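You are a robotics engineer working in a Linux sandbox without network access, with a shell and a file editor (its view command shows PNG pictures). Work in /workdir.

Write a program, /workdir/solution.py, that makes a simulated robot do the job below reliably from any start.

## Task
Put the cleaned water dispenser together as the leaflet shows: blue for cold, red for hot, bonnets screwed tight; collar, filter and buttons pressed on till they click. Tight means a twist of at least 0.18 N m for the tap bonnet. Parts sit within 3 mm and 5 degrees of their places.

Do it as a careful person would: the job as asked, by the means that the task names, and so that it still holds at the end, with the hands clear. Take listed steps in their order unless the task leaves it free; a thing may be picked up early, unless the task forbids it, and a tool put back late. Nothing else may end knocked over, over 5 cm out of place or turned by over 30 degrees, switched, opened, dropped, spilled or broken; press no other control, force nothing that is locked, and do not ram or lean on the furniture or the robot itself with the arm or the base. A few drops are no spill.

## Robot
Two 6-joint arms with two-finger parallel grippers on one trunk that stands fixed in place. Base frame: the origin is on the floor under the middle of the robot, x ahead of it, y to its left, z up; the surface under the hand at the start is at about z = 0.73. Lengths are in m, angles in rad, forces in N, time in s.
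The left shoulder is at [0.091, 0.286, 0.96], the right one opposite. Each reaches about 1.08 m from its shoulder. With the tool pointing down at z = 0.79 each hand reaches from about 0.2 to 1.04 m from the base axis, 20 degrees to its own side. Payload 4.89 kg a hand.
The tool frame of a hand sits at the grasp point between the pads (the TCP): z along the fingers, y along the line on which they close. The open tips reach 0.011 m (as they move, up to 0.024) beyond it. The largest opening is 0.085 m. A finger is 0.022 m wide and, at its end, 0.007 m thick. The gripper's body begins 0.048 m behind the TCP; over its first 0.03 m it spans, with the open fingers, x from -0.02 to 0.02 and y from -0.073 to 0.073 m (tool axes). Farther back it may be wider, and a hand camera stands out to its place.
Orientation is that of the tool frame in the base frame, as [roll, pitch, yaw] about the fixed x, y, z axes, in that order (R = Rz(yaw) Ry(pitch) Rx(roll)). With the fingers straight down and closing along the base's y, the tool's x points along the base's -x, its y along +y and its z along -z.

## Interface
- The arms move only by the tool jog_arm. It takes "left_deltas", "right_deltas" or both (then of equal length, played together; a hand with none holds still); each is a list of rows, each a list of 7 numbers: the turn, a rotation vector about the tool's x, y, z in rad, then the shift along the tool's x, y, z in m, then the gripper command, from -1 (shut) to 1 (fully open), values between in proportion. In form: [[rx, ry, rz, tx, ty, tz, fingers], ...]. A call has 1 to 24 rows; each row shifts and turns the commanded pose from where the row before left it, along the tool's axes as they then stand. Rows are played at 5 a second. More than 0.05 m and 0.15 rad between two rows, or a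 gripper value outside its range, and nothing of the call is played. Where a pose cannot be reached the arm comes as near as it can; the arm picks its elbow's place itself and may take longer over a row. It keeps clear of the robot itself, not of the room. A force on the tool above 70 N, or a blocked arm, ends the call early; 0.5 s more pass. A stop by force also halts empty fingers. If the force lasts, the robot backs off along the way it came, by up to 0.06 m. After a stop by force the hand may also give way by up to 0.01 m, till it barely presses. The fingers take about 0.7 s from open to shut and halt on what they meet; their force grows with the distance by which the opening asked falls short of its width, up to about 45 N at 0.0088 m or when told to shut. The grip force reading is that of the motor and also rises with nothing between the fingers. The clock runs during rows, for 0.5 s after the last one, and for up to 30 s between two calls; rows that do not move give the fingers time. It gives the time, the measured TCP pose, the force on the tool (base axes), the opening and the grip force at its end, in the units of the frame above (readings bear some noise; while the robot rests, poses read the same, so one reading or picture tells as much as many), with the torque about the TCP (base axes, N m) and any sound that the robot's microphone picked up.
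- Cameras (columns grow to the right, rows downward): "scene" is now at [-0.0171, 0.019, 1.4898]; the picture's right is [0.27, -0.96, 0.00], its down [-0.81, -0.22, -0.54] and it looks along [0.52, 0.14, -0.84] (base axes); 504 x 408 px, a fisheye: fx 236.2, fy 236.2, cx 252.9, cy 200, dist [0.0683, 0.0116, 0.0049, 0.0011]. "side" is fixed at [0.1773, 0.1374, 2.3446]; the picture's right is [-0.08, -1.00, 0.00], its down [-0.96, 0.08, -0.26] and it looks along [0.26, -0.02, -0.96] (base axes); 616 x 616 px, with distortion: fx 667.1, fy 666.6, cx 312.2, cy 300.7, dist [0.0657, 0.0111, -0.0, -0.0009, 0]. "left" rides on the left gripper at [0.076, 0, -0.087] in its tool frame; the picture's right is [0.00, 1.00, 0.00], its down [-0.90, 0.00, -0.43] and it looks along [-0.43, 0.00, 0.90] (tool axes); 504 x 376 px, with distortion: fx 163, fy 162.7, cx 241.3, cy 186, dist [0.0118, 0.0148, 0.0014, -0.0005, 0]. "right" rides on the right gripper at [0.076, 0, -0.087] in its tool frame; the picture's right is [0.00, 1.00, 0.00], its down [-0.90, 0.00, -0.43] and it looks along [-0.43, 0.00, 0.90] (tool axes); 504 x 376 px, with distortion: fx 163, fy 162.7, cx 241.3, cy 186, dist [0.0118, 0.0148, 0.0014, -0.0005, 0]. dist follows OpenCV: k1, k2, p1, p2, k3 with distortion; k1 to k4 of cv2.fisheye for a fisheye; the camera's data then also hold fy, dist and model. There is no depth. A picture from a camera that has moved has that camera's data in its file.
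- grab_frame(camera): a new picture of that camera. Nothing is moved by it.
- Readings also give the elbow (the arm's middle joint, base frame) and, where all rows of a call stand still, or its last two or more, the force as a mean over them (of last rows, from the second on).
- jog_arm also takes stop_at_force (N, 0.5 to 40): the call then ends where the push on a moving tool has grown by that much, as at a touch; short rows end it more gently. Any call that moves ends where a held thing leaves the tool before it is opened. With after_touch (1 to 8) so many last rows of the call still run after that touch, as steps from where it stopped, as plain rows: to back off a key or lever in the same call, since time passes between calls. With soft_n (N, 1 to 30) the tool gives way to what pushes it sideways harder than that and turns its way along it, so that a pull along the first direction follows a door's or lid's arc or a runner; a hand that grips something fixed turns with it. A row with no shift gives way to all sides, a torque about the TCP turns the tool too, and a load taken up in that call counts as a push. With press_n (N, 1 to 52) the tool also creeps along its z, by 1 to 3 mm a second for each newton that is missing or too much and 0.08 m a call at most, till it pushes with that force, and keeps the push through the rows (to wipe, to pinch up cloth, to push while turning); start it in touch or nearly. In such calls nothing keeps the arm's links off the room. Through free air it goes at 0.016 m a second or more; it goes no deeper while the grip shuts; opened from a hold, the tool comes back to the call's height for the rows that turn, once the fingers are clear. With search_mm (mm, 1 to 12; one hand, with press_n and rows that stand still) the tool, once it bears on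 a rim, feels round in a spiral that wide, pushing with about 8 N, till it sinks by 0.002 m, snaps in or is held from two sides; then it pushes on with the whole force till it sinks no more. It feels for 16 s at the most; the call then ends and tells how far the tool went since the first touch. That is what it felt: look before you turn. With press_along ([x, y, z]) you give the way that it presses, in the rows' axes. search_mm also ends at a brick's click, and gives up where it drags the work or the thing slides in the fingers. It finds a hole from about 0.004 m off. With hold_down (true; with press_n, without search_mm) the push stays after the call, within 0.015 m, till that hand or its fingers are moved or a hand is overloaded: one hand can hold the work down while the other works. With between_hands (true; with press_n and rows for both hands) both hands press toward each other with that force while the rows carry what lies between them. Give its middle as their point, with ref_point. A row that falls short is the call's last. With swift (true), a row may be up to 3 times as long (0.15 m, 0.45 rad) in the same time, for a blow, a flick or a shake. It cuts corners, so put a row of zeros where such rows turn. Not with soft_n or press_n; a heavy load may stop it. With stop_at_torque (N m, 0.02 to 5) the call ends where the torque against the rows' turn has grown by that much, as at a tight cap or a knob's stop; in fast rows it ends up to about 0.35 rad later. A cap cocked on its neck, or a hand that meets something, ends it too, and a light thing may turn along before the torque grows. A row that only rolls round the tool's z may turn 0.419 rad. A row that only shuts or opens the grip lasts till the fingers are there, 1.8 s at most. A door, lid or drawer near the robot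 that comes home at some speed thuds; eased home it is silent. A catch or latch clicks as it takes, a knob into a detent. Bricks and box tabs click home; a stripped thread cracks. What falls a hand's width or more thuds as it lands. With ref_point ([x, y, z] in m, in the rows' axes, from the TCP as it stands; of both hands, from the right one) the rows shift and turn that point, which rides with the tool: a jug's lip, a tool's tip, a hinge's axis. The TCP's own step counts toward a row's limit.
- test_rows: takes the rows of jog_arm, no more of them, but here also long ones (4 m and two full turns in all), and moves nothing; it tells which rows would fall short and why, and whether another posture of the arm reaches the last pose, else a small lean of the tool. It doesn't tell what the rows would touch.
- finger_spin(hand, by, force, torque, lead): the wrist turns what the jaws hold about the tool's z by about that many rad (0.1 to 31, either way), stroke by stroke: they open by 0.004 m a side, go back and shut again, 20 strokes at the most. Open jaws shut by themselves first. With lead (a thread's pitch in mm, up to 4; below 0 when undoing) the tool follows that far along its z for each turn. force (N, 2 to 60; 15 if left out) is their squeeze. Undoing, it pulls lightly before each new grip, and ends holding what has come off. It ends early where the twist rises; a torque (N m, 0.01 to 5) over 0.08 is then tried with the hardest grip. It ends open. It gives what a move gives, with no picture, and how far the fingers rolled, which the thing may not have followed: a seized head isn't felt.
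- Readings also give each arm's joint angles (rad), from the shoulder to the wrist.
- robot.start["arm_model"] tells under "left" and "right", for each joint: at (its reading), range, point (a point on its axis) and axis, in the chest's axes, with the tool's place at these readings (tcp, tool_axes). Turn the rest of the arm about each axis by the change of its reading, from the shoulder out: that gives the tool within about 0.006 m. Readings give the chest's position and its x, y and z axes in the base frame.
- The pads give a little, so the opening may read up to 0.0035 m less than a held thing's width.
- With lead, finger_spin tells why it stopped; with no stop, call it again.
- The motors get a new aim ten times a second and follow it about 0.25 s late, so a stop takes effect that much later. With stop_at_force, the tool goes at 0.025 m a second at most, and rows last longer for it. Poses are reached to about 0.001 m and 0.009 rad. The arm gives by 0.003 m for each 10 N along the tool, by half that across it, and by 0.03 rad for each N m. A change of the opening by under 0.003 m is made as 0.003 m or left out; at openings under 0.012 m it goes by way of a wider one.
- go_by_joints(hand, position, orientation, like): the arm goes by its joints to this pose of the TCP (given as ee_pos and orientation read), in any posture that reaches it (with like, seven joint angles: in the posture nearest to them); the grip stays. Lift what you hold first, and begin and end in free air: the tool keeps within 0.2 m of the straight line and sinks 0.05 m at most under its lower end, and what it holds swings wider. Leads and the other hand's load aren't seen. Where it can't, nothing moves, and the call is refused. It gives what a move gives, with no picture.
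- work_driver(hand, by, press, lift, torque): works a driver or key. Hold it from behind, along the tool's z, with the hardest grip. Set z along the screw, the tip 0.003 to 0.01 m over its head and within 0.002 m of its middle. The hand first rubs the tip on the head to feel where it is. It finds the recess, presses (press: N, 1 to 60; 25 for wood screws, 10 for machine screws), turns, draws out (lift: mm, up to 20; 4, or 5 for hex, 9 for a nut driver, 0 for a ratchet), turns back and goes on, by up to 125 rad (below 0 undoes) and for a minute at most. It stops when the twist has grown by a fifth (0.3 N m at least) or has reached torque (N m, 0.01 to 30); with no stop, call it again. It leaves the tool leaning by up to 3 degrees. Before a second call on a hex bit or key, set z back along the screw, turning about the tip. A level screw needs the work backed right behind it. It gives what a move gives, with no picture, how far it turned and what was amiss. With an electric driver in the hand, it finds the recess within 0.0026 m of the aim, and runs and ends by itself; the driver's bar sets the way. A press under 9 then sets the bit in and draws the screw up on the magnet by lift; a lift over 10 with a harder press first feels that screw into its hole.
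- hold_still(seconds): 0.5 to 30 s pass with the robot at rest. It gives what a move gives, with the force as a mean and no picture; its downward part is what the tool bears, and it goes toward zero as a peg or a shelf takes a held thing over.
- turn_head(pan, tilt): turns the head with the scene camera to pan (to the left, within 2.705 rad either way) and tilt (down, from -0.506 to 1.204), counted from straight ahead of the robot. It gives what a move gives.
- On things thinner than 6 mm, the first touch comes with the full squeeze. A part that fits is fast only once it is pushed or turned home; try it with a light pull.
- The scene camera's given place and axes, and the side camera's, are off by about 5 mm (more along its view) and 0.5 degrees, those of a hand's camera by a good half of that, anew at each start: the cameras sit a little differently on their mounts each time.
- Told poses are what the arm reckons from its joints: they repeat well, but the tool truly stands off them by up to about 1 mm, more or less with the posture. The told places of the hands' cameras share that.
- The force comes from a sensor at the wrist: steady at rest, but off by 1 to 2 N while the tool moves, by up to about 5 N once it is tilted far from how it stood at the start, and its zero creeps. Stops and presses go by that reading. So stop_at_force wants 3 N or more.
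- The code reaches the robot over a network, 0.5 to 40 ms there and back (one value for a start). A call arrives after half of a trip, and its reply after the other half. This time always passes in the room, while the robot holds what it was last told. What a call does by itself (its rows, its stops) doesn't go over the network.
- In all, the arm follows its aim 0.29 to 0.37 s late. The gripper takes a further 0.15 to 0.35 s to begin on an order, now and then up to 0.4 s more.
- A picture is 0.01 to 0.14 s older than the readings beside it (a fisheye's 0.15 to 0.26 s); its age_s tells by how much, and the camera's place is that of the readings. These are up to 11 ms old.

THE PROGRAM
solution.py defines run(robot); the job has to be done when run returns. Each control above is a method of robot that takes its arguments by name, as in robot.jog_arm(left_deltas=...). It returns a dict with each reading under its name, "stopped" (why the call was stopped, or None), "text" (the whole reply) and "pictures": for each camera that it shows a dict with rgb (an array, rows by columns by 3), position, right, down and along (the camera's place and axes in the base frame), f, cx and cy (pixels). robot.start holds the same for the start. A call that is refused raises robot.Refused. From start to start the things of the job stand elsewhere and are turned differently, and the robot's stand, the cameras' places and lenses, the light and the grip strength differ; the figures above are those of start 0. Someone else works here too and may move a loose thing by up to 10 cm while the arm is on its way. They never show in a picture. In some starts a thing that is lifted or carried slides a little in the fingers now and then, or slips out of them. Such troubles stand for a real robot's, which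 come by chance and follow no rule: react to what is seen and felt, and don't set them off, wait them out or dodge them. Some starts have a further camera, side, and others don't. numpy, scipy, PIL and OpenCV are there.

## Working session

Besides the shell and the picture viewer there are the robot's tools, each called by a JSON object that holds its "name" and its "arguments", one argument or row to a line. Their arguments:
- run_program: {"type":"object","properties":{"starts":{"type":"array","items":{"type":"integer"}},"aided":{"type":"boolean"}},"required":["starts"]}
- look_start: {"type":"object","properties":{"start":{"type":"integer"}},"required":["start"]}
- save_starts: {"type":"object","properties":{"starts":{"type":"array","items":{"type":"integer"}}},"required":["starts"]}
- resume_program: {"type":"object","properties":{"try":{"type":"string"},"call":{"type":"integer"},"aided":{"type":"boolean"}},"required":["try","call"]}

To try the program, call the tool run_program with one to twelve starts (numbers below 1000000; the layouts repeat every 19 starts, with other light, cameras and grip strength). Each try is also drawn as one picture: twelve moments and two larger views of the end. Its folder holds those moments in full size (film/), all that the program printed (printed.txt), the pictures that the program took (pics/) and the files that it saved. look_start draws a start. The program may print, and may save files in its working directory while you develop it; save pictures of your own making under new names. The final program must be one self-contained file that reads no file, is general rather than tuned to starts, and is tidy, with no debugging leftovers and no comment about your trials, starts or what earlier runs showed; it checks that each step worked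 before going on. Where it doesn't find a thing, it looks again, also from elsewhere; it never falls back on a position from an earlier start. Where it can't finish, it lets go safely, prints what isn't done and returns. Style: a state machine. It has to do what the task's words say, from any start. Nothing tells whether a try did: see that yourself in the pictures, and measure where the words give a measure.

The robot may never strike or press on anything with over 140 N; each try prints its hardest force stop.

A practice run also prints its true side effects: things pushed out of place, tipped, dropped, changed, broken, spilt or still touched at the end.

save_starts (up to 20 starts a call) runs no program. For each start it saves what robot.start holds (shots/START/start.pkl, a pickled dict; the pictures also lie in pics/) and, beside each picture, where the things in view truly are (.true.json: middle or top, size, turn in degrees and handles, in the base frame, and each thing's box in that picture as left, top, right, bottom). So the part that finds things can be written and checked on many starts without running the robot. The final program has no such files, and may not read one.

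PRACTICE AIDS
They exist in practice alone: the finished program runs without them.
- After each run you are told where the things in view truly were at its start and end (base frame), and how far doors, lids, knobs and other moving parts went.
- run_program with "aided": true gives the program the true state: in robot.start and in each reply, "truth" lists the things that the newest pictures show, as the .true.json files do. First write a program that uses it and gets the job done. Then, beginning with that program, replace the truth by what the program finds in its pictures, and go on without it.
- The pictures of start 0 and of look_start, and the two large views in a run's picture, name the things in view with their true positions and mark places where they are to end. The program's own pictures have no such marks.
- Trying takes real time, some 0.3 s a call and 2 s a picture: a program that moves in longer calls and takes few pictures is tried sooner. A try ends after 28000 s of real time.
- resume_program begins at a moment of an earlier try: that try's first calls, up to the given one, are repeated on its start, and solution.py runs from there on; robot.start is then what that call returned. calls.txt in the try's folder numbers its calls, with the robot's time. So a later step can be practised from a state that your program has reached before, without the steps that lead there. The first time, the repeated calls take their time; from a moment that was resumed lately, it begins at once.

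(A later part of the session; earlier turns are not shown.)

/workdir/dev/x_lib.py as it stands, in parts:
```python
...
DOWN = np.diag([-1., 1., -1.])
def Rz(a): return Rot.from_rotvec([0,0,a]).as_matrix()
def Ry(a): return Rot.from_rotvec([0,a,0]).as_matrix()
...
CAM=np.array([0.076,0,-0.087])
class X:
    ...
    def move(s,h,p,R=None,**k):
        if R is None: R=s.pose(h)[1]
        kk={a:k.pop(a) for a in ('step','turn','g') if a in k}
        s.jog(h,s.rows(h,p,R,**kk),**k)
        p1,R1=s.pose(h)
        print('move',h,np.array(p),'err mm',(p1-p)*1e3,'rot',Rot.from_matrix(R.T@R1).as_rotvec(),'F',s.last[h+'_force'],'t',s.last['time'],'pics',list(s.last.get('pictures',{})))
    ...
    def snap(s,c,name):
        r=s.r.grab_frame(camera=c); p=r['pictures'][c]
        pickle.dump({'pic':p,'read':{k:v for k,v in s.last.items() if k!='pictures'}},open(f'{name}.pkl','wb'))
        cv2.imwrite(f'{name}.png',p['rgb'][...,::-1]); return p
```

{"name": "run_program", "arguments": {
  "starts": [0]
}}

```text
start 0: the program ran to its end; ended at 23 s after 27 calls; force stops 0; side effects: none; picture: runs/003_start0/film.png
truly, at the start (base frame, m): tank baffle middle [0.589, 0.503, 0.756], turned -92.0 degrees; tap valve middle [0.462, -0.051, 0.759], turned -124.0 degrees; tap spring middle [0.688, 0.382, 0.742], turned 71.0 degrees; tap valve middle [0.48, 0.249, 0.759], turned 142.0 degrees; tap spring middle [0.615, 0.375, 0.742], turned 70.0 degrees; drip pan middle [0.427, 0.364, 0.742], turned -94.0 degrees; drip grille middle [0.54, -0.372, 0.741], turned 39.0 degrees; bottle collar middle [0.637, -0.22, 0.758], turned -178.0 degrees; air filter middle [0.676, -0.083, 0.743], turned -122.0 degrees; tap bonnet middle [0.784, -0.002, 0.74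], turned 23.0 degrees; tap button middle [0.673, 0.274, 0.738], turned 87.0 degrees; tap bonnet middle [0.561, -0.059, 0.74], turned -161.0 degrees; tap button middle [0.47, -0.174, 0.738], turned -146.0 degrees; desk water dispenser middle [0.57, 0.1, 0.837], turned -90.0 degrees; leaflet middle [0.902, 0.471, 0.863], turned -94.0 degrees
truly, at the end (base frame, m): tank baffle middle [0.589, 0.503, 0.756], turned -92.0 degrees; tap valve middle [0.462, -0.051, 0.759], turned -124.0 degrees; tap spring middle [0.688, 0.382, 0.742], turned 71.0 degrees; tap valve middle [0.48, 0.249, 0.759], turned 142.0 degrees; tap spring middle [0.615, 0.375, 0.742], turned 70.0 degrees; drip pan middle [0.427, 0.364, 0.742], turned -94.0 degrees; drip grille middle [0.54, -0.372, 0.741], turned 39.0 degrees; bottle collar middle [0.637, -0.22, 0.758], turned -178.0 degrees; air filter middle [0.676, -0.083, 0.743], turned -122.0 degrees; tap bonnet middle [0.784, -0.002, 0.74], turned 23.0 degrees; tap button middle [0.673, 0.274, 0.738], turned 87.0 degrees; tap bonnet middle [0.561, -0.059, 0.74], turned -161.0 degrees; tap button middle [0.47, -0.174, 0.738], turned -146.0 degrees; desk water dispenser middle [0.57, 0.1, 0.837], turned -90.0 degrees; leaflet middle [0.902, 0.471, 0.863], turned -94.0 degrees
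, 0.01]
right_gripper_width: 0.0851
right_gripper_force: 0.0
right_joint angles: [0.318, 0.169, 0.0, 1.587, 1.758, 1.571, 0.316]
right_elbow: [0.1261, -0.391, 1.379]
left joints allow a turn about the tool's z of: [2.793, -3.316]
chest position: [-0.0001, -0.0, 0.9599]
chest axes: [[1.0, 0.0, 0.0], [0.0, 1.0, 0.0], [0.0, 0.0, 1.0]]
head pan, tilt: [0.271, 1.0]
dict_keys(['stopped', 'text', 'time', 'left_ee_pos', 'left_orientation', 'left_force', 'left_wrist_torque', 'left_gripper_width', 'left_gripper_force', 'left_joint angles', 'left_elbow', 'right_ee_pos', 'right_orientation', 'right_force', 'right_wrist_torque', 'right_gripper_width', 'right_gripper_force', 'right_joint angles', 'right_elbow', "left joints allow a turn about the tool's z of", 'chest position', 'chest axes', 'head pan, tilt', 'pictures'])
grip 0.0851 0.1
move left [0.8641 0.614  1.0193] err mm [ 0.2214 -0.5936  0.44  ] rot [0.0035 0.0001 0.0027] F [0.8, -0.7, 0.6] t 6.0 pics []
move left [0.8575 0.5192 1.0193] err mm [ 0.2482  0.675  -0.26  ] rot [-0.0011 -0.0019  0.0013] F [1.3, 0.0, 0.7] t 7.3 pics []
move left [0.8512 0.4294 1.0193] err mm [ 0.4263 -0.6442  0.24  ] rot [-0.0014 -0.0019  0.0022] F [1.1, 0.0, 1.0] t 8.7 pics []
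move left [0.8445 0.3347 1.0193] err mm [ 0.6532 -0.0757  0.14  ] rot [ 0.0016  0.0021 -0.0048] F [0.6, -0.2, 0.1] t 10.0 pics []
move left [0.8176 0.3366 0.9451] err mm [-0.6926  0.4395  0.34  ] rot [ 0.0016  0.0001 -0.0048] F [1.2, -0.3, 0.9] t 11.1 pics []
move left [0.8242 0.4313 0.9451] err mm [ 0.1805 -0.0291  0.04  ] rot [-0.0028 -0.0019  0.0041] F [0.9, -0.1, 0.5] t 12.5 pics []
move left [0.8305 0.5211 0.9451] err mm [ 0.0024 -0.1098  0.44  ] rot [ 0.0028  0.0021 -0.0015] F [1.3, -0.8, 0.6] t 13.8 pics []
move left [0.8371 0.6159 0.9451] err mm [ 0.0755 -0.1784  0.74  ] rot [ 0.0016  0.0001 -0.001 ] F [1.0, -1.0, 0.7] t 15.2 pics []
move left [0.8111 0.6177 0.8735] err mm [-0.2329  0.1041 -0.01  ] rot [-0.0006 -0.0019 -0.0001] F [1.2, 0.0, 1.6] t 16.3 pics []
move left [0.8045 0.5229 0.8735] err mm [ 0.4939  0.7727 -1.01  ] rot [-0.0052  0.0021  0.0056] F [0.7, 0.2, 0.9] t 17.6 pics []
move left [0.7982 0.4331 0.8735] err mm [-0.328  -1.4466  0.19  ] rot [-0.0013  0.0001 -0.0015] F [1.0, -0.1, 0.8] t 19.0 pics []
move left [0.7916 0.3384 0.8735] err mm [ 0.2989  0.422  -0.11  ] rot [-0.0013  0.0001 -0.0015] F [0.6, 0.2, 1.0] t 20.3 pics []
move left [0.6  0.45 1.05] err mm [ 0.3  0.4 -0.6] rot [ 0.0027 -0.0019 -0.0015] F [1.3, -1.1, 0.7] t 22.6 pics []
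```

```bash
cd /workdir; ls runs/003_start0 runs/003_start0/*/; head -40 runs/003_start0/printed.txt; cat runs/003_start0/calls.txt | head; python3 -c "
import cv2,numpy as np,glob
fs=sorted(glob.glob('runs/003_start0/**/leaf_*.png',recursive=True)); print(fs)
ims=[cv2.rotate(cv2.imread(f),cv2.ROTATE_180) for f in fs]
cv2.imwrite('tmp/leaf.png',np.vstack([np.hstack(ims[r*4:r*4+4]) for r in range(3)]))
"
```

```text
runs/003_start0:
calls.txt
film
film.png
leaf_0_0.pkl
leaf_0_0.png
leaf_0_1.pkl
leaf_0_1.png
leaf_0_2.pkl
leaf_0_2.png
leaf_0_3.pkl
leaf_0_3.png
leaf_1_0.pkl
leaf_1_0.png
leaf_1_1.pkl
leaf_1_1.png
leaf_1_2.pkl
leaf_1_2.png
leaf_1_3.pkl
leaf_1_3.png
leaf_2_0.pkl
leaf_2_0.png
leaf_2_1.pkl
leaf_2_1.png
leaf_2_2.pkl
leaf_2_2.png
leaf_2_3.pkl
leaf_2_3.png
pics
printed.txt
solution.py

runs/003_start0/film/:
00_0s.png
01_0s.png
02_6s.png
03_6s.png
04_11s.png
05_11s.png
06_16s.png
07_16s.png
08_23s.png
09_23s.png
10_23s.png
11_23s.png

runs/003_start0/pics/:
000_left.json
000_left.png
000_right.json
000_right.png
000_scene.json
000_scene.png
000_side.json
000_side.png
005_left.json
005_left.png
007_left.json
007_left.png
009_left.json
009_left.png
011_left.json
011_left.png
014_left.json
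014_left.png
016_left.json
016_left.png
018_left.json
018_left.png
020_left.json
020_left.png
023_left.json
023_left.png
025_left.json
025_left.png
027_left.json
027_left.png
029_left.json
029_left.png
dict_keys(['stopped', 'text', 'time', 'left_ee_pos', 'left_orientation', 'left_force', 'left_wrist_torque', 'left_gripper_width', 'left_gripper_force', 'left_joint angles', 'left_elbow', 'right_ee_pos', 'right_orientation', 'right_force', 'right_wrist_torque', 'right_gripper_width', 'right_gripper_force', 'right_joint angles', 'right_elbow', 'chest position', 'chest axes', 'head pan, tilt', 'pictures', 'arm_model'])
move left [0.66 0.45 1.05] err mm [-0.7 -0.3  0.9] rot [-0.0018  0.0011 -0.0001] F [0.7, -0.8, 0.6] t 2.8 pics []
time: 2.8
left_ee_pos: [0.6593, 0.4497, 1.0509]
left_orientation: [3.14, 1.081, 3.072]
left_force: [0.7, -0.8, 0.6]
left_wrist_torque: [0.07, 0.17, 0.11]
left_gripper_width: 0.0851
left_gripper_force: 0.1
left_joint angles: [-0.466, 0.145, 0.0, 2.302, 3.463, 1.105, -0.272]
left_elbow: [0.1178, 0.4409, 1.3808]
right_ee_pos: [0.5476, -0.1187, 1.0651]
right_orientation: [3.141, 0.002, -3.14]
right_force: [0.2, 0.1, 0.0]
right_wrist_torque: [-0.02, 0.02, 0.01]
right_gripper_width: 0.0851
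right_gripper_force: 0.0
right_joint angles: [0.318, 0.169, 0.0, 1.587, 1.758, 1.571, 0.316]
right_elbow: [0.1261, -0.391, 1.379]
left joints allow a turn about the tool's z of: [2.793, -3.316]
chest position: [-0.0001, -0.0, 0.9599]
chest axes: [[1.0, 0.0, 0.0], [0.0, 1.0, 0.0], [0.0, 0.0, 1.0]]
head pan, tilt: [0.271, 1.0]
dict_keys(['stopped', 'text', 'time', 'left_ee_pos', 'left_orientation', 'left_force', 'left_wrist_torque', 'left_gripper_width', 'left_gripper_force', 'left_joint angles', 'left_elbow', 'right_ee_pos', 'right_orientation', 'right_force', 'right_wrist_torque', 'right_gripper_width', 'right_gripper_force', 'right_joint angles', 'right_elbow', "left joints allow a turn about the tool's z of", 'chest position', 'chest axes', 'head pan, tilt', 'pictures'])
grip 0.0851 0.1
move left [0.8641 0.614  1.0193] err mm [ 0.2214 -0.5936  0.44  ] rot [0.0035 0.0001 0.0027] F [0.8, -0.7, 0.6] t 6.0 pics []
move left [0.8575 0.5192 1.0193] err mm [ 0.2482  0.675  -0.26  ] rot [-0.0011 -0.0019  0.0013] F [1.3, 0.0, 0.7] t 7.3 pics []
move left [0.8512 0.4294 1.0193] err mm [ 0.4263 -0.6442  0.24  ] rot [-0.0014 -0.0019  0.0022] F [1.1, 0.0, 1.0] t 8.7 pics []
move left [0.8445 0.3347 1.0193] err mm [ 0.6532 -0.0757  0.14  ] rot [ 0.0016  0.0021 -0.0048] F [0.6, -0.2, 0.1] t 10.0 pics []
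move left [0.8176 0.3366 0.9451] err mm [-0.6926  0.4395  0.34  ] rot [ 0.0016  0.0001 -0.0048] F [1.2, -0.3, 0.9] t 11.1 pics []
move left [0.8242 0.4313 0.9451] err mm [ 0.1805 -0.0291  0.04  ] rot [-0.0028 -0.0019  0.0041] F [0.9, -0.1, 0.5] t 12.5 pics []
move left [0.8305 0.5211 0.9451] err mm [ 0.0024 -0.1098  0.44  ] rot [ 0.0028  0.0021 -0.0015] F [1.3, -0.8, 0.6] t 13.8 pics []
move left [0.8371 0.6159 0.9451] err mm [ 0.0755 -0.1784  0.74  ] rot [ 0.0016  0.0001 -0.001 ] F [1.0, -1.0, 0.7] t 15.2 pics []
move left [0.8111 0.6177 0.8735] err mm [-0.2329  0.1041 -0.01  ] rot [-0.0006 -0.0019 -0.0001] F [1.2, 0.0, 1.6] t 16.3 pics []
move left [0.8045 0.5229 0.8735] err mm [ 0.4939  0.7727 -1.01  ] rot [-0.0052  0.0021  0.0056] F [0.7, 0.2, 0.9] t 17.6 pics []
move left [0.7982 0.4331 0.8735] err mm [-0.328  -1.4466  0.19  ] rot [-0.0013  0.0001 -0.0015] F [1.0, -0.1, 0.8] t 19.0 pics []
move left [0.7916 0.3384 0.8735] err mm [ 0.2989  0.422  -0.11  ] rot [-0.0013  0.0001 -0.0015] F [0.6, 0.2, 1.0] t 20.3 pics []
move left [0.6  0.45 1.05] err mm [ 0.3  0.4 -0.6] rot [ 0.0027 -0.0019 -0.0015] F [1.3, -1.1, 0.7] t 22.6 pics []
1 2.8 s jog_arm
2 3.9 s jog_arm
3 6.0 s jog_arm
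4 6.0 s grab_frame
5 7.3 s jog_arm
6 7.3 s grab_frame
7 8.7 s jog_arm
8 8.7 s grab_frame
9 10.0 s jog_arm
10 10.0 s grab_frame
['runs/003_start0/leaf_0_0.png', 'runs/003_start0/leaf_0_1.png', 'runs/003_start0/leaf_0_2.png', 'runs/003_start0/leaf_0_3.png', 'runs/003_start0/leaf_1_0.png', 'runs/003_start0/leaf_1_1.png', 'runs/003_start0/leaf_1_2.png', 'runs/003_start0/leaf_1_3.png', 'runs/003_start0/leaf_2_0.png', 'runs/003_start0/leaf_2_1.png', 'runs/003_start0/leaf_2_2.png', 'runs/003_start0/leaf_2_3.png']
```

View /workdir/tmp/leaf.png

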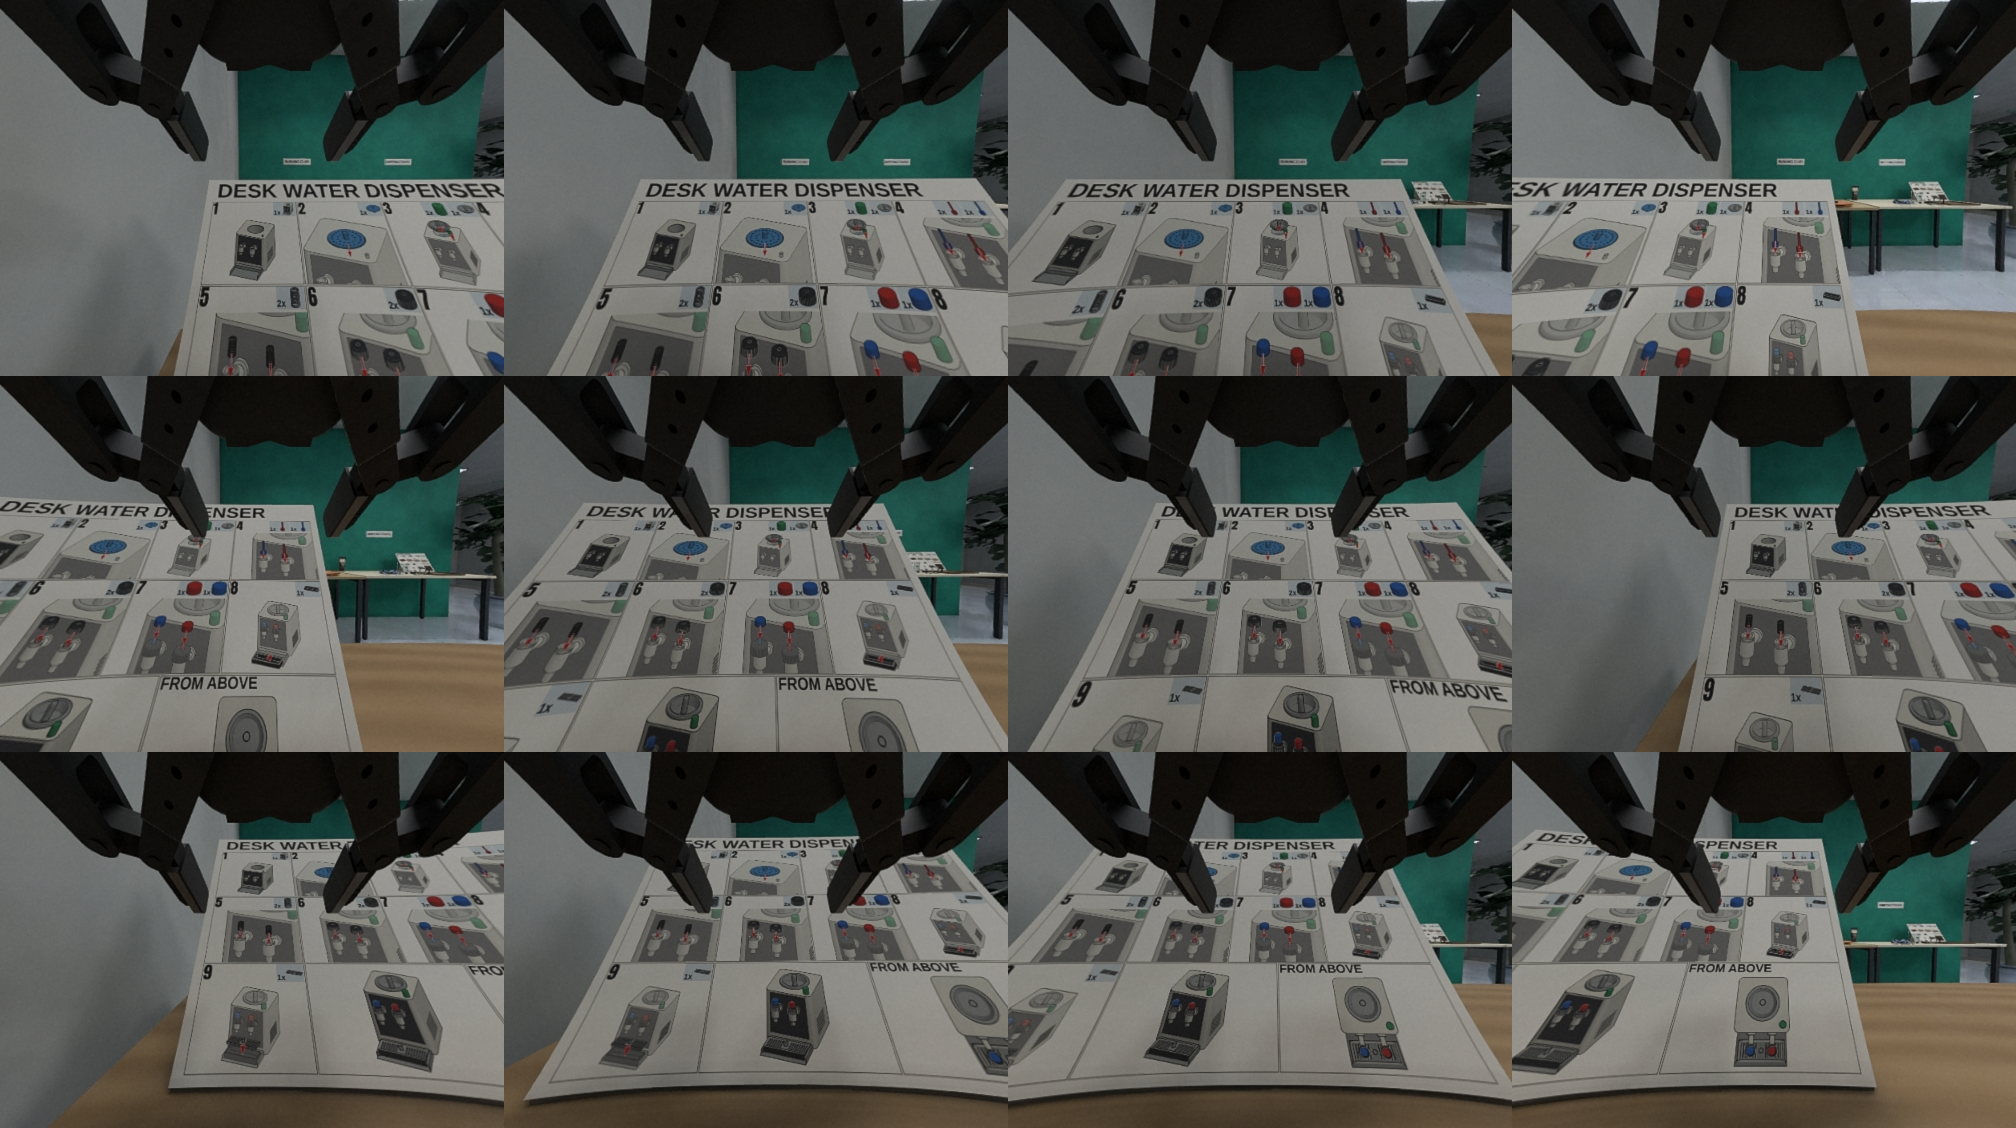

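```bash
cd /workdir; cat dev/x_lib.py > solution.py; cat >> solution.py <<'EOF'
def look(x,h,target,dist,pitch,yaw,name,off=0.0):
    # camera at dist from target, ray elevation given by tool pitch
    R=Rz(np.radians(yaw))@Ry(-np.radians(pitch))@DOWN
    a=np.radians(25.5-off)
    ray=R@np.array([-np.sin(a),0,np.cos(a)])
    cam=np.array(target)-ray*dist
    x.move(h,cam-R@CAM,R); x.snap(h,name)
def run(robot):
    x=X(robot); h='left'
    # leaflet, square on
    Rl=Rz(np.radians(-4)); c=np.array([0.902,0.471,0.73])
    R=Rl@Ry(-np.radians(30))@DOWN
    x.move(h,[0.66,0.45,1.10],R)
    for k,(v,) in enumerate([(0.78,),(0.50,),(0.22,)]):
        for j,u in enumerate([0.14,0.045,-0.045,-0.14][::1 if k%2==0 else -1]):
            face=c+Rl@np.array([-0.16*(1-v),u,0.265*v])
            n=Rl@np.array([-0.855,0,0.52])
            cam=face+n*0.125
            x.move(h,cam-R@CAM,R)
            x.snap(h,f'leaf_{k}_{j}')
    x.move(h,[0.6,0.4,1.05],DOWN)
    for nm,p in [('baffle',[0.589,0.503,0.756]),('spring',[0.615,0.375,0.742]),('button',[0.673,0.274,0.738]),('valve',[0.48,0.249,0.759]),('pan',[0.427,0.364,0.742])]:
        x.move(h,[p[0],p[1]+0.02,0.95],DOWN)
        look(x,h,p,0.17,0,0 if nm!='valve' else -0,nm+'_a',off=25 if nm in('pan','baffle') else 10)
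        x.move(h,[p[0]-0.05,p[1]+0.02,0.93],DOWN)
        if nm in ('valve','baffle','pan'):
            look(x,h,p,0.18,35,0,nm+'_b')
            x.move(h,[p[0]-0.05,p[1]+0.02,0.95],DOWN)
    x.move(h,[0.5,0.45,1.1],DOWN)
    h='right'
    x.move(h,[0.55,-0.1,1.1],DOWN)
    look(x,h,[0.615,0.1,0.945],0.17,0,0,'top_a',off=25)
    look(x,h,[0.615,0.1,0.945],0.17,0,0,'top_b',off=0)
    look(x,h,[0.56,0.04,0.945],0.15,0,0,'top_c',off=0)
    x.move(h,[0.4,0.1,1.1],DOWN)
    look(x,h,[0.48,0.1,0.87],0.2,0,0,'tap_a',off=20)
    x.move(h,[0.38,0.1,1.0],DOWN)
    look(x,h,[0.48,0.1,0.87],0.16,0,0,'tap_b',off=0)
    look(x,h,[0.48,0.1,0.85],0.18,30,0,'tap_c',off=0)
    look(x,h,[0.48,0.1,0.80],0.2,30,0,'tap_d',off=0)
    x.move(h,[0.38,0.0,1.0],DOWN)
    look(x,h,[0.48,0.1,0.85],0.25,40,75,'tap_e',off=0)
    look(x,h,[0.48,0.1,0.78],0.25,30,75,'tap_f',off=0)
    x.move(h,[0.45,-0.1,1.0],DOWN)
    for nm,p in [('valve2',[0.462,-0.051,0.759]),('bonnet',[0.561,-0.059,0.74]),('filter',[0.676,-0.083,0.743]),('collar',[0.637,-0.22,0.758]),('grille',[0.54,-0.372,0.741]),('button2',[0.47,-0.174,0.738])]:
        x.move(h,[p[0],p[1]-0.02,0.95],DOWN)
        look(x,h,p,0.17,0,0,nm+'_a',off=25 if nm in('grille','collar') else 10)
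        x.move(h,[p[0]-0.05,p[1]-0.02,0.93],DOWN)
        look(x,h,p,0.17,35,0,nm+'_b')
        x.move(h,[p[0]-0.05,p[1]-0.02,0.95],DOWN)
EOF
```

```text
(no output)
```

{"name": "run_program", "arguments": {
  "starts": [0]
}}

```text
start 0: the program ran to its end; ended at 132 s after 121 calls; force stops 0; side effects: none; picture: runs/004_start0/film.png
truly, at the start (base frame, m): tank baffle middle [0.589, 0.503, 0.756], turned -92.0 degrees; tap valve middle [0.462, -0.051, 0.759], turned -124.0 degrees; tap spring middle [0.688, 0.382, 0.742], turned 71.0 degrees; tap valve middle [0.48, 0.249, 0.759], turned 142.0 degrees; tap spring middle [0.615, 0.375, 0.742], turned 70.0 degrees; drip pan middle [0.427, 0.364, 0.742], turned -94.0 degrees; drip grille middle [0.54, -0.372, 0.741], turned 39.0 degrees; bottle collar middle [0.637, -0.22, 0.758], turned -178.0 degrees; air filter middle [0.676, -0.083, 0.743], turned -122.0 degrees; tap bonnet middle [0.784, -0.002, 0.74], turned 23.0 degrees; tap button middle [0.673, 0.274, 0.738], turned 87.0 degrees; tap bonnet middle [0.561, -0.059, 0.74], turned -161.0 degrees; tap button middle [0.47, -0.174, 0.738], turned -146.0 degrees; desk water dispenser middle [0.57, 0.1, 0.837], turned -90.0 degrees; leaflet middle [0.902, 0.471, 0.863], turned -94.0 degrees
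truly, at the end (base frame, m): tank baffle middle [0.589, 0.503, 0.756], turned -92.0 degrees; tap valve middle [0.462, -0.051, 0.759], turned -124.0 degrees; tap spring middle [0.688, 0.382, 0.742], turned 71.0 degrees; tap valve middle [0.48, 0.249, 0.759], turned 142.0 degrees; tap spring middle [0.615, 0.375, 0.742], turned 70.0 degrees; drip pan middle [0.427, 0.364, 0.742], turned -94.0 degrees; drip grille middle [0.54, -0.372, 0.741], turned 39.0 degrees; bottle collar middle [0.637, -0.22, 0.758], turned -178.0 degrees; air filter middle [0.676, -0.083, 0.743], turned -122.0 degrees; tap bonnet middle [0.784, -0.002, 0.74], turned 23.0 degrees; tap button middle [0.673, 0.274, 0.738], turned 87.0 degrees; tap bonnet middle [0.561, -0.059, 0.74], turned -161.0 degrees; tap button middle [0.47, -0.174, 0.738], turned -146.0 degrees; desk water dispenser middle [0.57, 0.104, 0.837], turned -91.0 degrees
0.1 -0.6] rot [ 0.0036  0.002  -0.0016] F [0.1, -0.1, 0.2] t 98.9 pics []
move right [ 0.7066 -0.083   0.8198] err mm [0.3305 0.3    0.8828] rot [-0.0056 -0.002  -0.0016] F [-0.1, 0.0, -0.2] t 100.4 pics []
move right [ 0.626 -0.103  0.93 ] err mm [-0.3  0.8 -0.7] rot [ 0.0016 -0.004   0.0076] F [-0.3, -0.3, -0.1] t 101.9 pics []
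move right [ 0.6402 -0.083   0.799 ] err mm [-0.2962 -0.1     0.2624] rot [-0.0016  0.0049 -0.0029] F [0.7, -0.3, 0.3] t 103.8 pics []
move right [ 0.626 -0.103  0.95 ] err mm [-1.1 -0.2  1. ] rot [-0.0016 -0.005  -0.0036] F [-0.2, 0.3, 0.2] t 105.8 pics []
move right [ 0.637 -0.24   0.95 ] err mm [ 0.8 -0.2 -0.2] rot [-0.0036  0.003   0.0036] F [0.4, -0.5, 0.1] t 107.3 pics []
move right [ 0.7115 -0.22    0.841 ] err mm [-0.4165 -0.3    -0.5935] rot [0.0056 0.     0.0006] F [0.5, -0.1, -0.1] t 108.8 pics []
move right [ 0.587 -0.24   0.93 ] err mm [-0.1 -0.4 -0.2] rot [ 0.0036 -0.003  -0.0004] F [0.1, -0.2, 0.4] t 110.3 pics []
move right [ 0.6012 -0.22    0.814 ] err mm [0.0038 1.     0.6624] rot [-0.0067  0.0069  0.0013] F [0.7, -0.3, -0.2] t 112.2 pics []
move right [ 0.587 -0.24   0.95 ] err mm [-0.8  0.2 -0.2] rot [ 0.0006 -0.009  -0.0016] F [0.2, -0.1, -0.2] t 114.2 pics []
move right [ 0.54  -0.392  0.95 ] err mm [-0.3 -0.1  0.6] rot [-0.0036  0.003   0.0066] F [0.1, -0.2, 0.1] t 115.7 pics []
move right [ 0.6145 -0.372   0.824 ] err mm [-0.3165 -0.7    -0.4935] rot [ 0.0086  0.005  -0.0016] F [0.1, 0.0, 0.1] t 117.2 pics []
move right [ 0.49  -0.392  0.93 ] err mm [-0.5  0.2 -0.2] rot [-0.0016 -0.002  -0.0016] F [0.1, -0.1, 0.0] t 118.9 pics []
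move right [ 0.5042 -0.372   0.797 ] err mm [0.3038 0.     0.1624] rot [-0.0025  0.0019 -0.0013] F [0.5, -0.5, -0.2] t 121.0 pics []
move right [ 0.49  -0.392  0.95 ] err mm [-0.3 -0.3  0.7] rot [-0.0036 -0.004  -0.0016] F [0.5, 0.0, -0.3] t 123.1 pics []
move right [ 0.47  -0.194  0.95 ] err mm [ 0.9  0.7 -1.6] rot [ 0.0016 -0.002   0.0066] F [0.2, 0.0, 0.1] t 124.8 pics []
move right [ 0.5006 -0.174   0.8148] err mm [-0.8695 -0.5     0.3828] rot [ 0.0016  0.005  -0.0016] F [0.3, -0.3, 0.4] t 126.3 pics []
move right [ 0.42  -0.194  0.93 ] err mm [-0.5  0.5 -0.7] rot [-0.0006  0.     -0.0016] F [-0.1, 0.0, -0.1] t 127.9 pics []
move right [ 0.4342 -0.174   0.794 ] err mm [ 0.8038 -0.5     1.0624] rot [0.0038 0.0019 0.0003] F [0.7, -0.7, -0.1] t 129.8 pics []
move right [ 0.42  -0.194  0.95 ] err mm [-0.9 -0.9 -0.2] rot [-0.0026 -0.004  -0.0016] F [0.0, -0.1, -0.4] t 131.9 pics []
```

```bash
cd /workdir; awk '{print NR": "$0}' runs/004_start0/printed.txt | cut -c1-170 | sed -n 30,62p; cat > dev/mont.py <<'EOF'
import cv2,numpy as np,sys,os
def mont(fs,out,cols=3,scale=1.0,rot=False,crop=None,gamma=1.0):
    ims=[]
    for f in fs:
        im=cv2.imread(f) if isinstance(f,str) else f
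        if crop: im=im[crop[1]:crop[3],crop[0]:crop[2]]
        if rot: im=cv2.rotate(im,cv2.ROTATE_180)
        if gamma!=1: im=(255*(im/255.)**gamma).astype(np.uint8)
        im=cv2.resize(im,None,fx=scale,fy=scale,interpolation=cv2.INTER_CUBIC)
        if isinstance(f,str): cv2.putText(im,os.path.basename(f)[:-4],(4,14),0,0.5,(0,255,255),1)
        ims.append(im)
    H=max(i.shape[0] for i in ims);W=max(i.shape[1] for i in ims)
    ims=[cv2.copyMakeBorder(i,0,H-i.shape[0],0,W-i.shape[1],0) for i in ims]
    while len(ims)%cols: ims.append(np.zeros_like(ims[0]))
    cv2.imwrite(out,np.vstack([np.hstack(ims[r:r+cols]) for r in range(0,len(ims),cols)]))
EOF
cd dev; python3 -c "
from mont import *
import glob
d='../runs/004_start0/'
mont([d+f'leaf_{k}_{j if k%2==0 else 3-j}.png' for k in range(3) for j in range(4)],'../tmp/leaf.png',4,2.5,True,(150,60,340,230),0.7)
mont([d+n+'.png' for n in ['top_a','top_b','top_c','tap_a','tap_b','tap_c','tap_d','tap_e','tap_f']],'../tmp/disp.png',3,1.3,True)
"
```

```text
30: move left [0.43  0.269 0.95 ] err mm [-0.2  0.  -0.2] rot [ 0.0016 -0.004   0.0006] F [0.5, 0.5, -0.4] t 47.3 pics []
31: move left [0.427 0.384 0.95 ] err mm [ 0.1 -0.6  0. ] rot [ 0.0056 -0.002  -0.0004] F [0.3, -0.2, 0.0] t 48.6 pics []
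32: move left [0.5015 0.364  0.825 ] err mm [-0.9165  1.2    -0.2935] rot [-0.0066  0.005   0.0004] F [-0.1, 0.2, 0.2] t 50.2 pics []
33: move left [0.377 0.384 0.93 ] err mm [ 0.2  0.1 -0.7] rot [ 0.0016 -0.002  -0.0006] F [0.6, 0.1, -0.5] t 52.0 pics []
34: move left [0.3825 0.364  0.803 ] err mm [-2.9927  9.3    59.5382] rot [-0.0009  0.2859  0.0017] F [1.0, 0.6, 0.5] t 53.5 pics []
35: move left [0.377 0.384 0.95 ] err mm [ 0.3 -0.1  0.5] rot [0.0036 0.002  0.0006] F [0.3, -0.1, -0.4] t 54.8 pics []
36: move left [0.5  0.45 1.1 ] err mm [ 0.7  0.4 -0.2] rot [ 0.0036  0.006  -0.0006] F [0.2, 0.0, -0.2] t 56.7 pics []
37: move right [ 0.55 -0.1   1.1 ] err mm [-0.1  0.1 -0.3] rot [-0.0006 -0.002  -0.0016] F [-0.1, -0.2, -0.2] t 57.6 pics []
38: move right [0.6895 0.1    1.028 ] err mm [-0.2165 -0.4    -0.2935] rot [ 0.0016 -0.     -0.0016] F [0.0, 0.1, 0.0] t 59.7 pics []
39: move right [0.6178 0.1    1.0114] err mm [ 0.4869  0.     -0.1395] rot [-0.0016 -0.003  -0.0016] F [0.4, -0.3, -0.1] t 60.9 pics []
40: move right [0.5714 0.04   0.9934] err mm [-0.7233  0.3     0.7122] rot [-0.0016  0.005   0.0066] F [0.1, -0.4, 0.2] t 62.0 pics []
41: move right [0.4 0.1 1.1] err mm [ 0.2 -0.9 -0.4] rot [-0.0006  0.003  -0.0006] F [-0.1, -0.7, 0.1] t 64.0 pics []
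42: move right [0.5368 0.1    0.9821] err mm [0.3692 0.5    0.3208] rot [ 0.0016  0.003  -0.0006] F [0.7, -0.2, 0.0] t 65.7 pics []
43: move right [0.38 0.1  1.  ] err mm [-0.2 -0.3  0. ] rot [-0.0016 -0.007  -0.0006] F [0.1, -0.4, -0.9] t 67.2 pics []
44: move right [0.4871 0.1    0.9274] err mm [ 0.4818  0.3    -0.6136] rot [ 0.0036  0.005  -0.0016] F [0.2, -0.2, 0.0] t 68.7 pics []
45: move right [0.441  0.1    0.9146] err mm [ 0.1248 -0.4     0.2911] rot [-0.0002  0.0016 -0.0014] F [0.7, -0.4, -0.4] t 70.4 pics []
46: move right [0.4245 0.1    0.8759] err mm [-0.2927 -0.2     0.263 ] rot [-0.0039 -0.0074 -0.0005] F [0.9, -0.4, -0.3] t 71.6 pics []
47: move right [0.38 0.   1.  ] err mm [-0.7  1.   0.4] rot [0.0006 0.002  0.0066] F [-0.2, -0.3, -0.4] t 73.4 pics []
48: move right [ 0.4507 -0.0095  0.9359] err mm [ 0.5367 -0.2138 -0.4793] rot [0.0009 0.0021 0.0003] F [0.6, -0.6, 0.4] t 76.7 pics []
49: move right [0.455  0.0066 0.8843] err mm [ 0.0313  0.2182 -0.3573] rot [-0.0049 -0.0014  0.0012] F [0.9, -0.4, 0.4] t 77.9 pics []
50: move right [ 0.45 -0.1   1.  ] err mm [-1.1  0.1  0.5] rot [ 0.0004 -0.005  -0.0016] F [0.0, -0.2, -0.1] t 81.0 pics []
51: move right [ 0.462 -0.071  0.95 ] err mm [ 0.2 -0.2 -0.5] rot [-0.0004 -0.      0.0016] F [-0.4, -0.5, -0.4] t 82.1 pics []
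52: move right [ 0.4926 -0.051   0.8358] err mm [-0.1695 -0.4     0.0828] rot [-0.0004  0.002   0.0016] F [0.2, 0.0, 0.0] t 83.4 pics []
53: move right [ 0.412 -0.071  0.93 ] err mm [-0.5  0.1 -0.1] rot [-0.0016 -0.      0.0036] F [0.0, -0.4, -0.4] t 85.0 pics []
54: move right [ 0.4262 -0.051   0.815 ] err mm [ 0.8038 -0.2     0.6624] rot [ 0.001   0.0019 -0.0038] F [0.8, -0.1, -0.5] t 86.8 pics []
55: move right [ 0.412 -0.071  0.95 ] err mm [-0.3  0.  -0.2] rot [ 0.0006 -0.003  -0.0016] F [0.0, -0.3, -0.4] t 88.8 pics []
56: move right [ 0.561 -0.079  0.95 ] err mm [-0.4  0.1 -0.4] rot [ 0.0016 -0.     -0.0036] F [0.0, -0.3, -0.3] t 90.3 pics []
57: move right [ 0.5916 -0.059   0.8168] err mm [ 1.4305 -4.7     3.2828] rot [-0.0436 -0.0091  0.0034] F [-2.4, -19.0, 10.8] t 91.8 pics []
58: move right [ 0.511 -0.079  0.93 ] err mm [ 0.4 10.1 -2.5] rot [0.0386 0.007  0.0005] F [-0.2, -0.3, 0.0] t 93.3 pics []
59: move right [ 0.5252 -0.059   0.796 ] err mm [-1.0962 -0.9     0.1624] rot [ 0.0007  0.0069 -0.0013] F [0.7, -0.6, -0.2] t 95.2 pics []
60: move right [ 0.511 -0.079  0.95 ] err mm [-0.5  0.2 -0.1] rot [ 0.0016 -0.002  -0.0016] F [0.2, -0.5, 0.1] t 97.2 pics []
61: move right [ 0.676 -0.103  0.95 ] err mm [ 0.3 -0.1 -0.6] rot [ 0.0036  0.002  -0.0016] F [0.1, -0.1, 0.2] t 98.9 pics []
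62: move right [ 0.7066 -0.083   0.8198] err mm [0.3305 0.3    0.8828] rot [-0.0056 -0.002  -0.0016] F [-0.1, 0.0, -0.2] t 100.4 pics []
```

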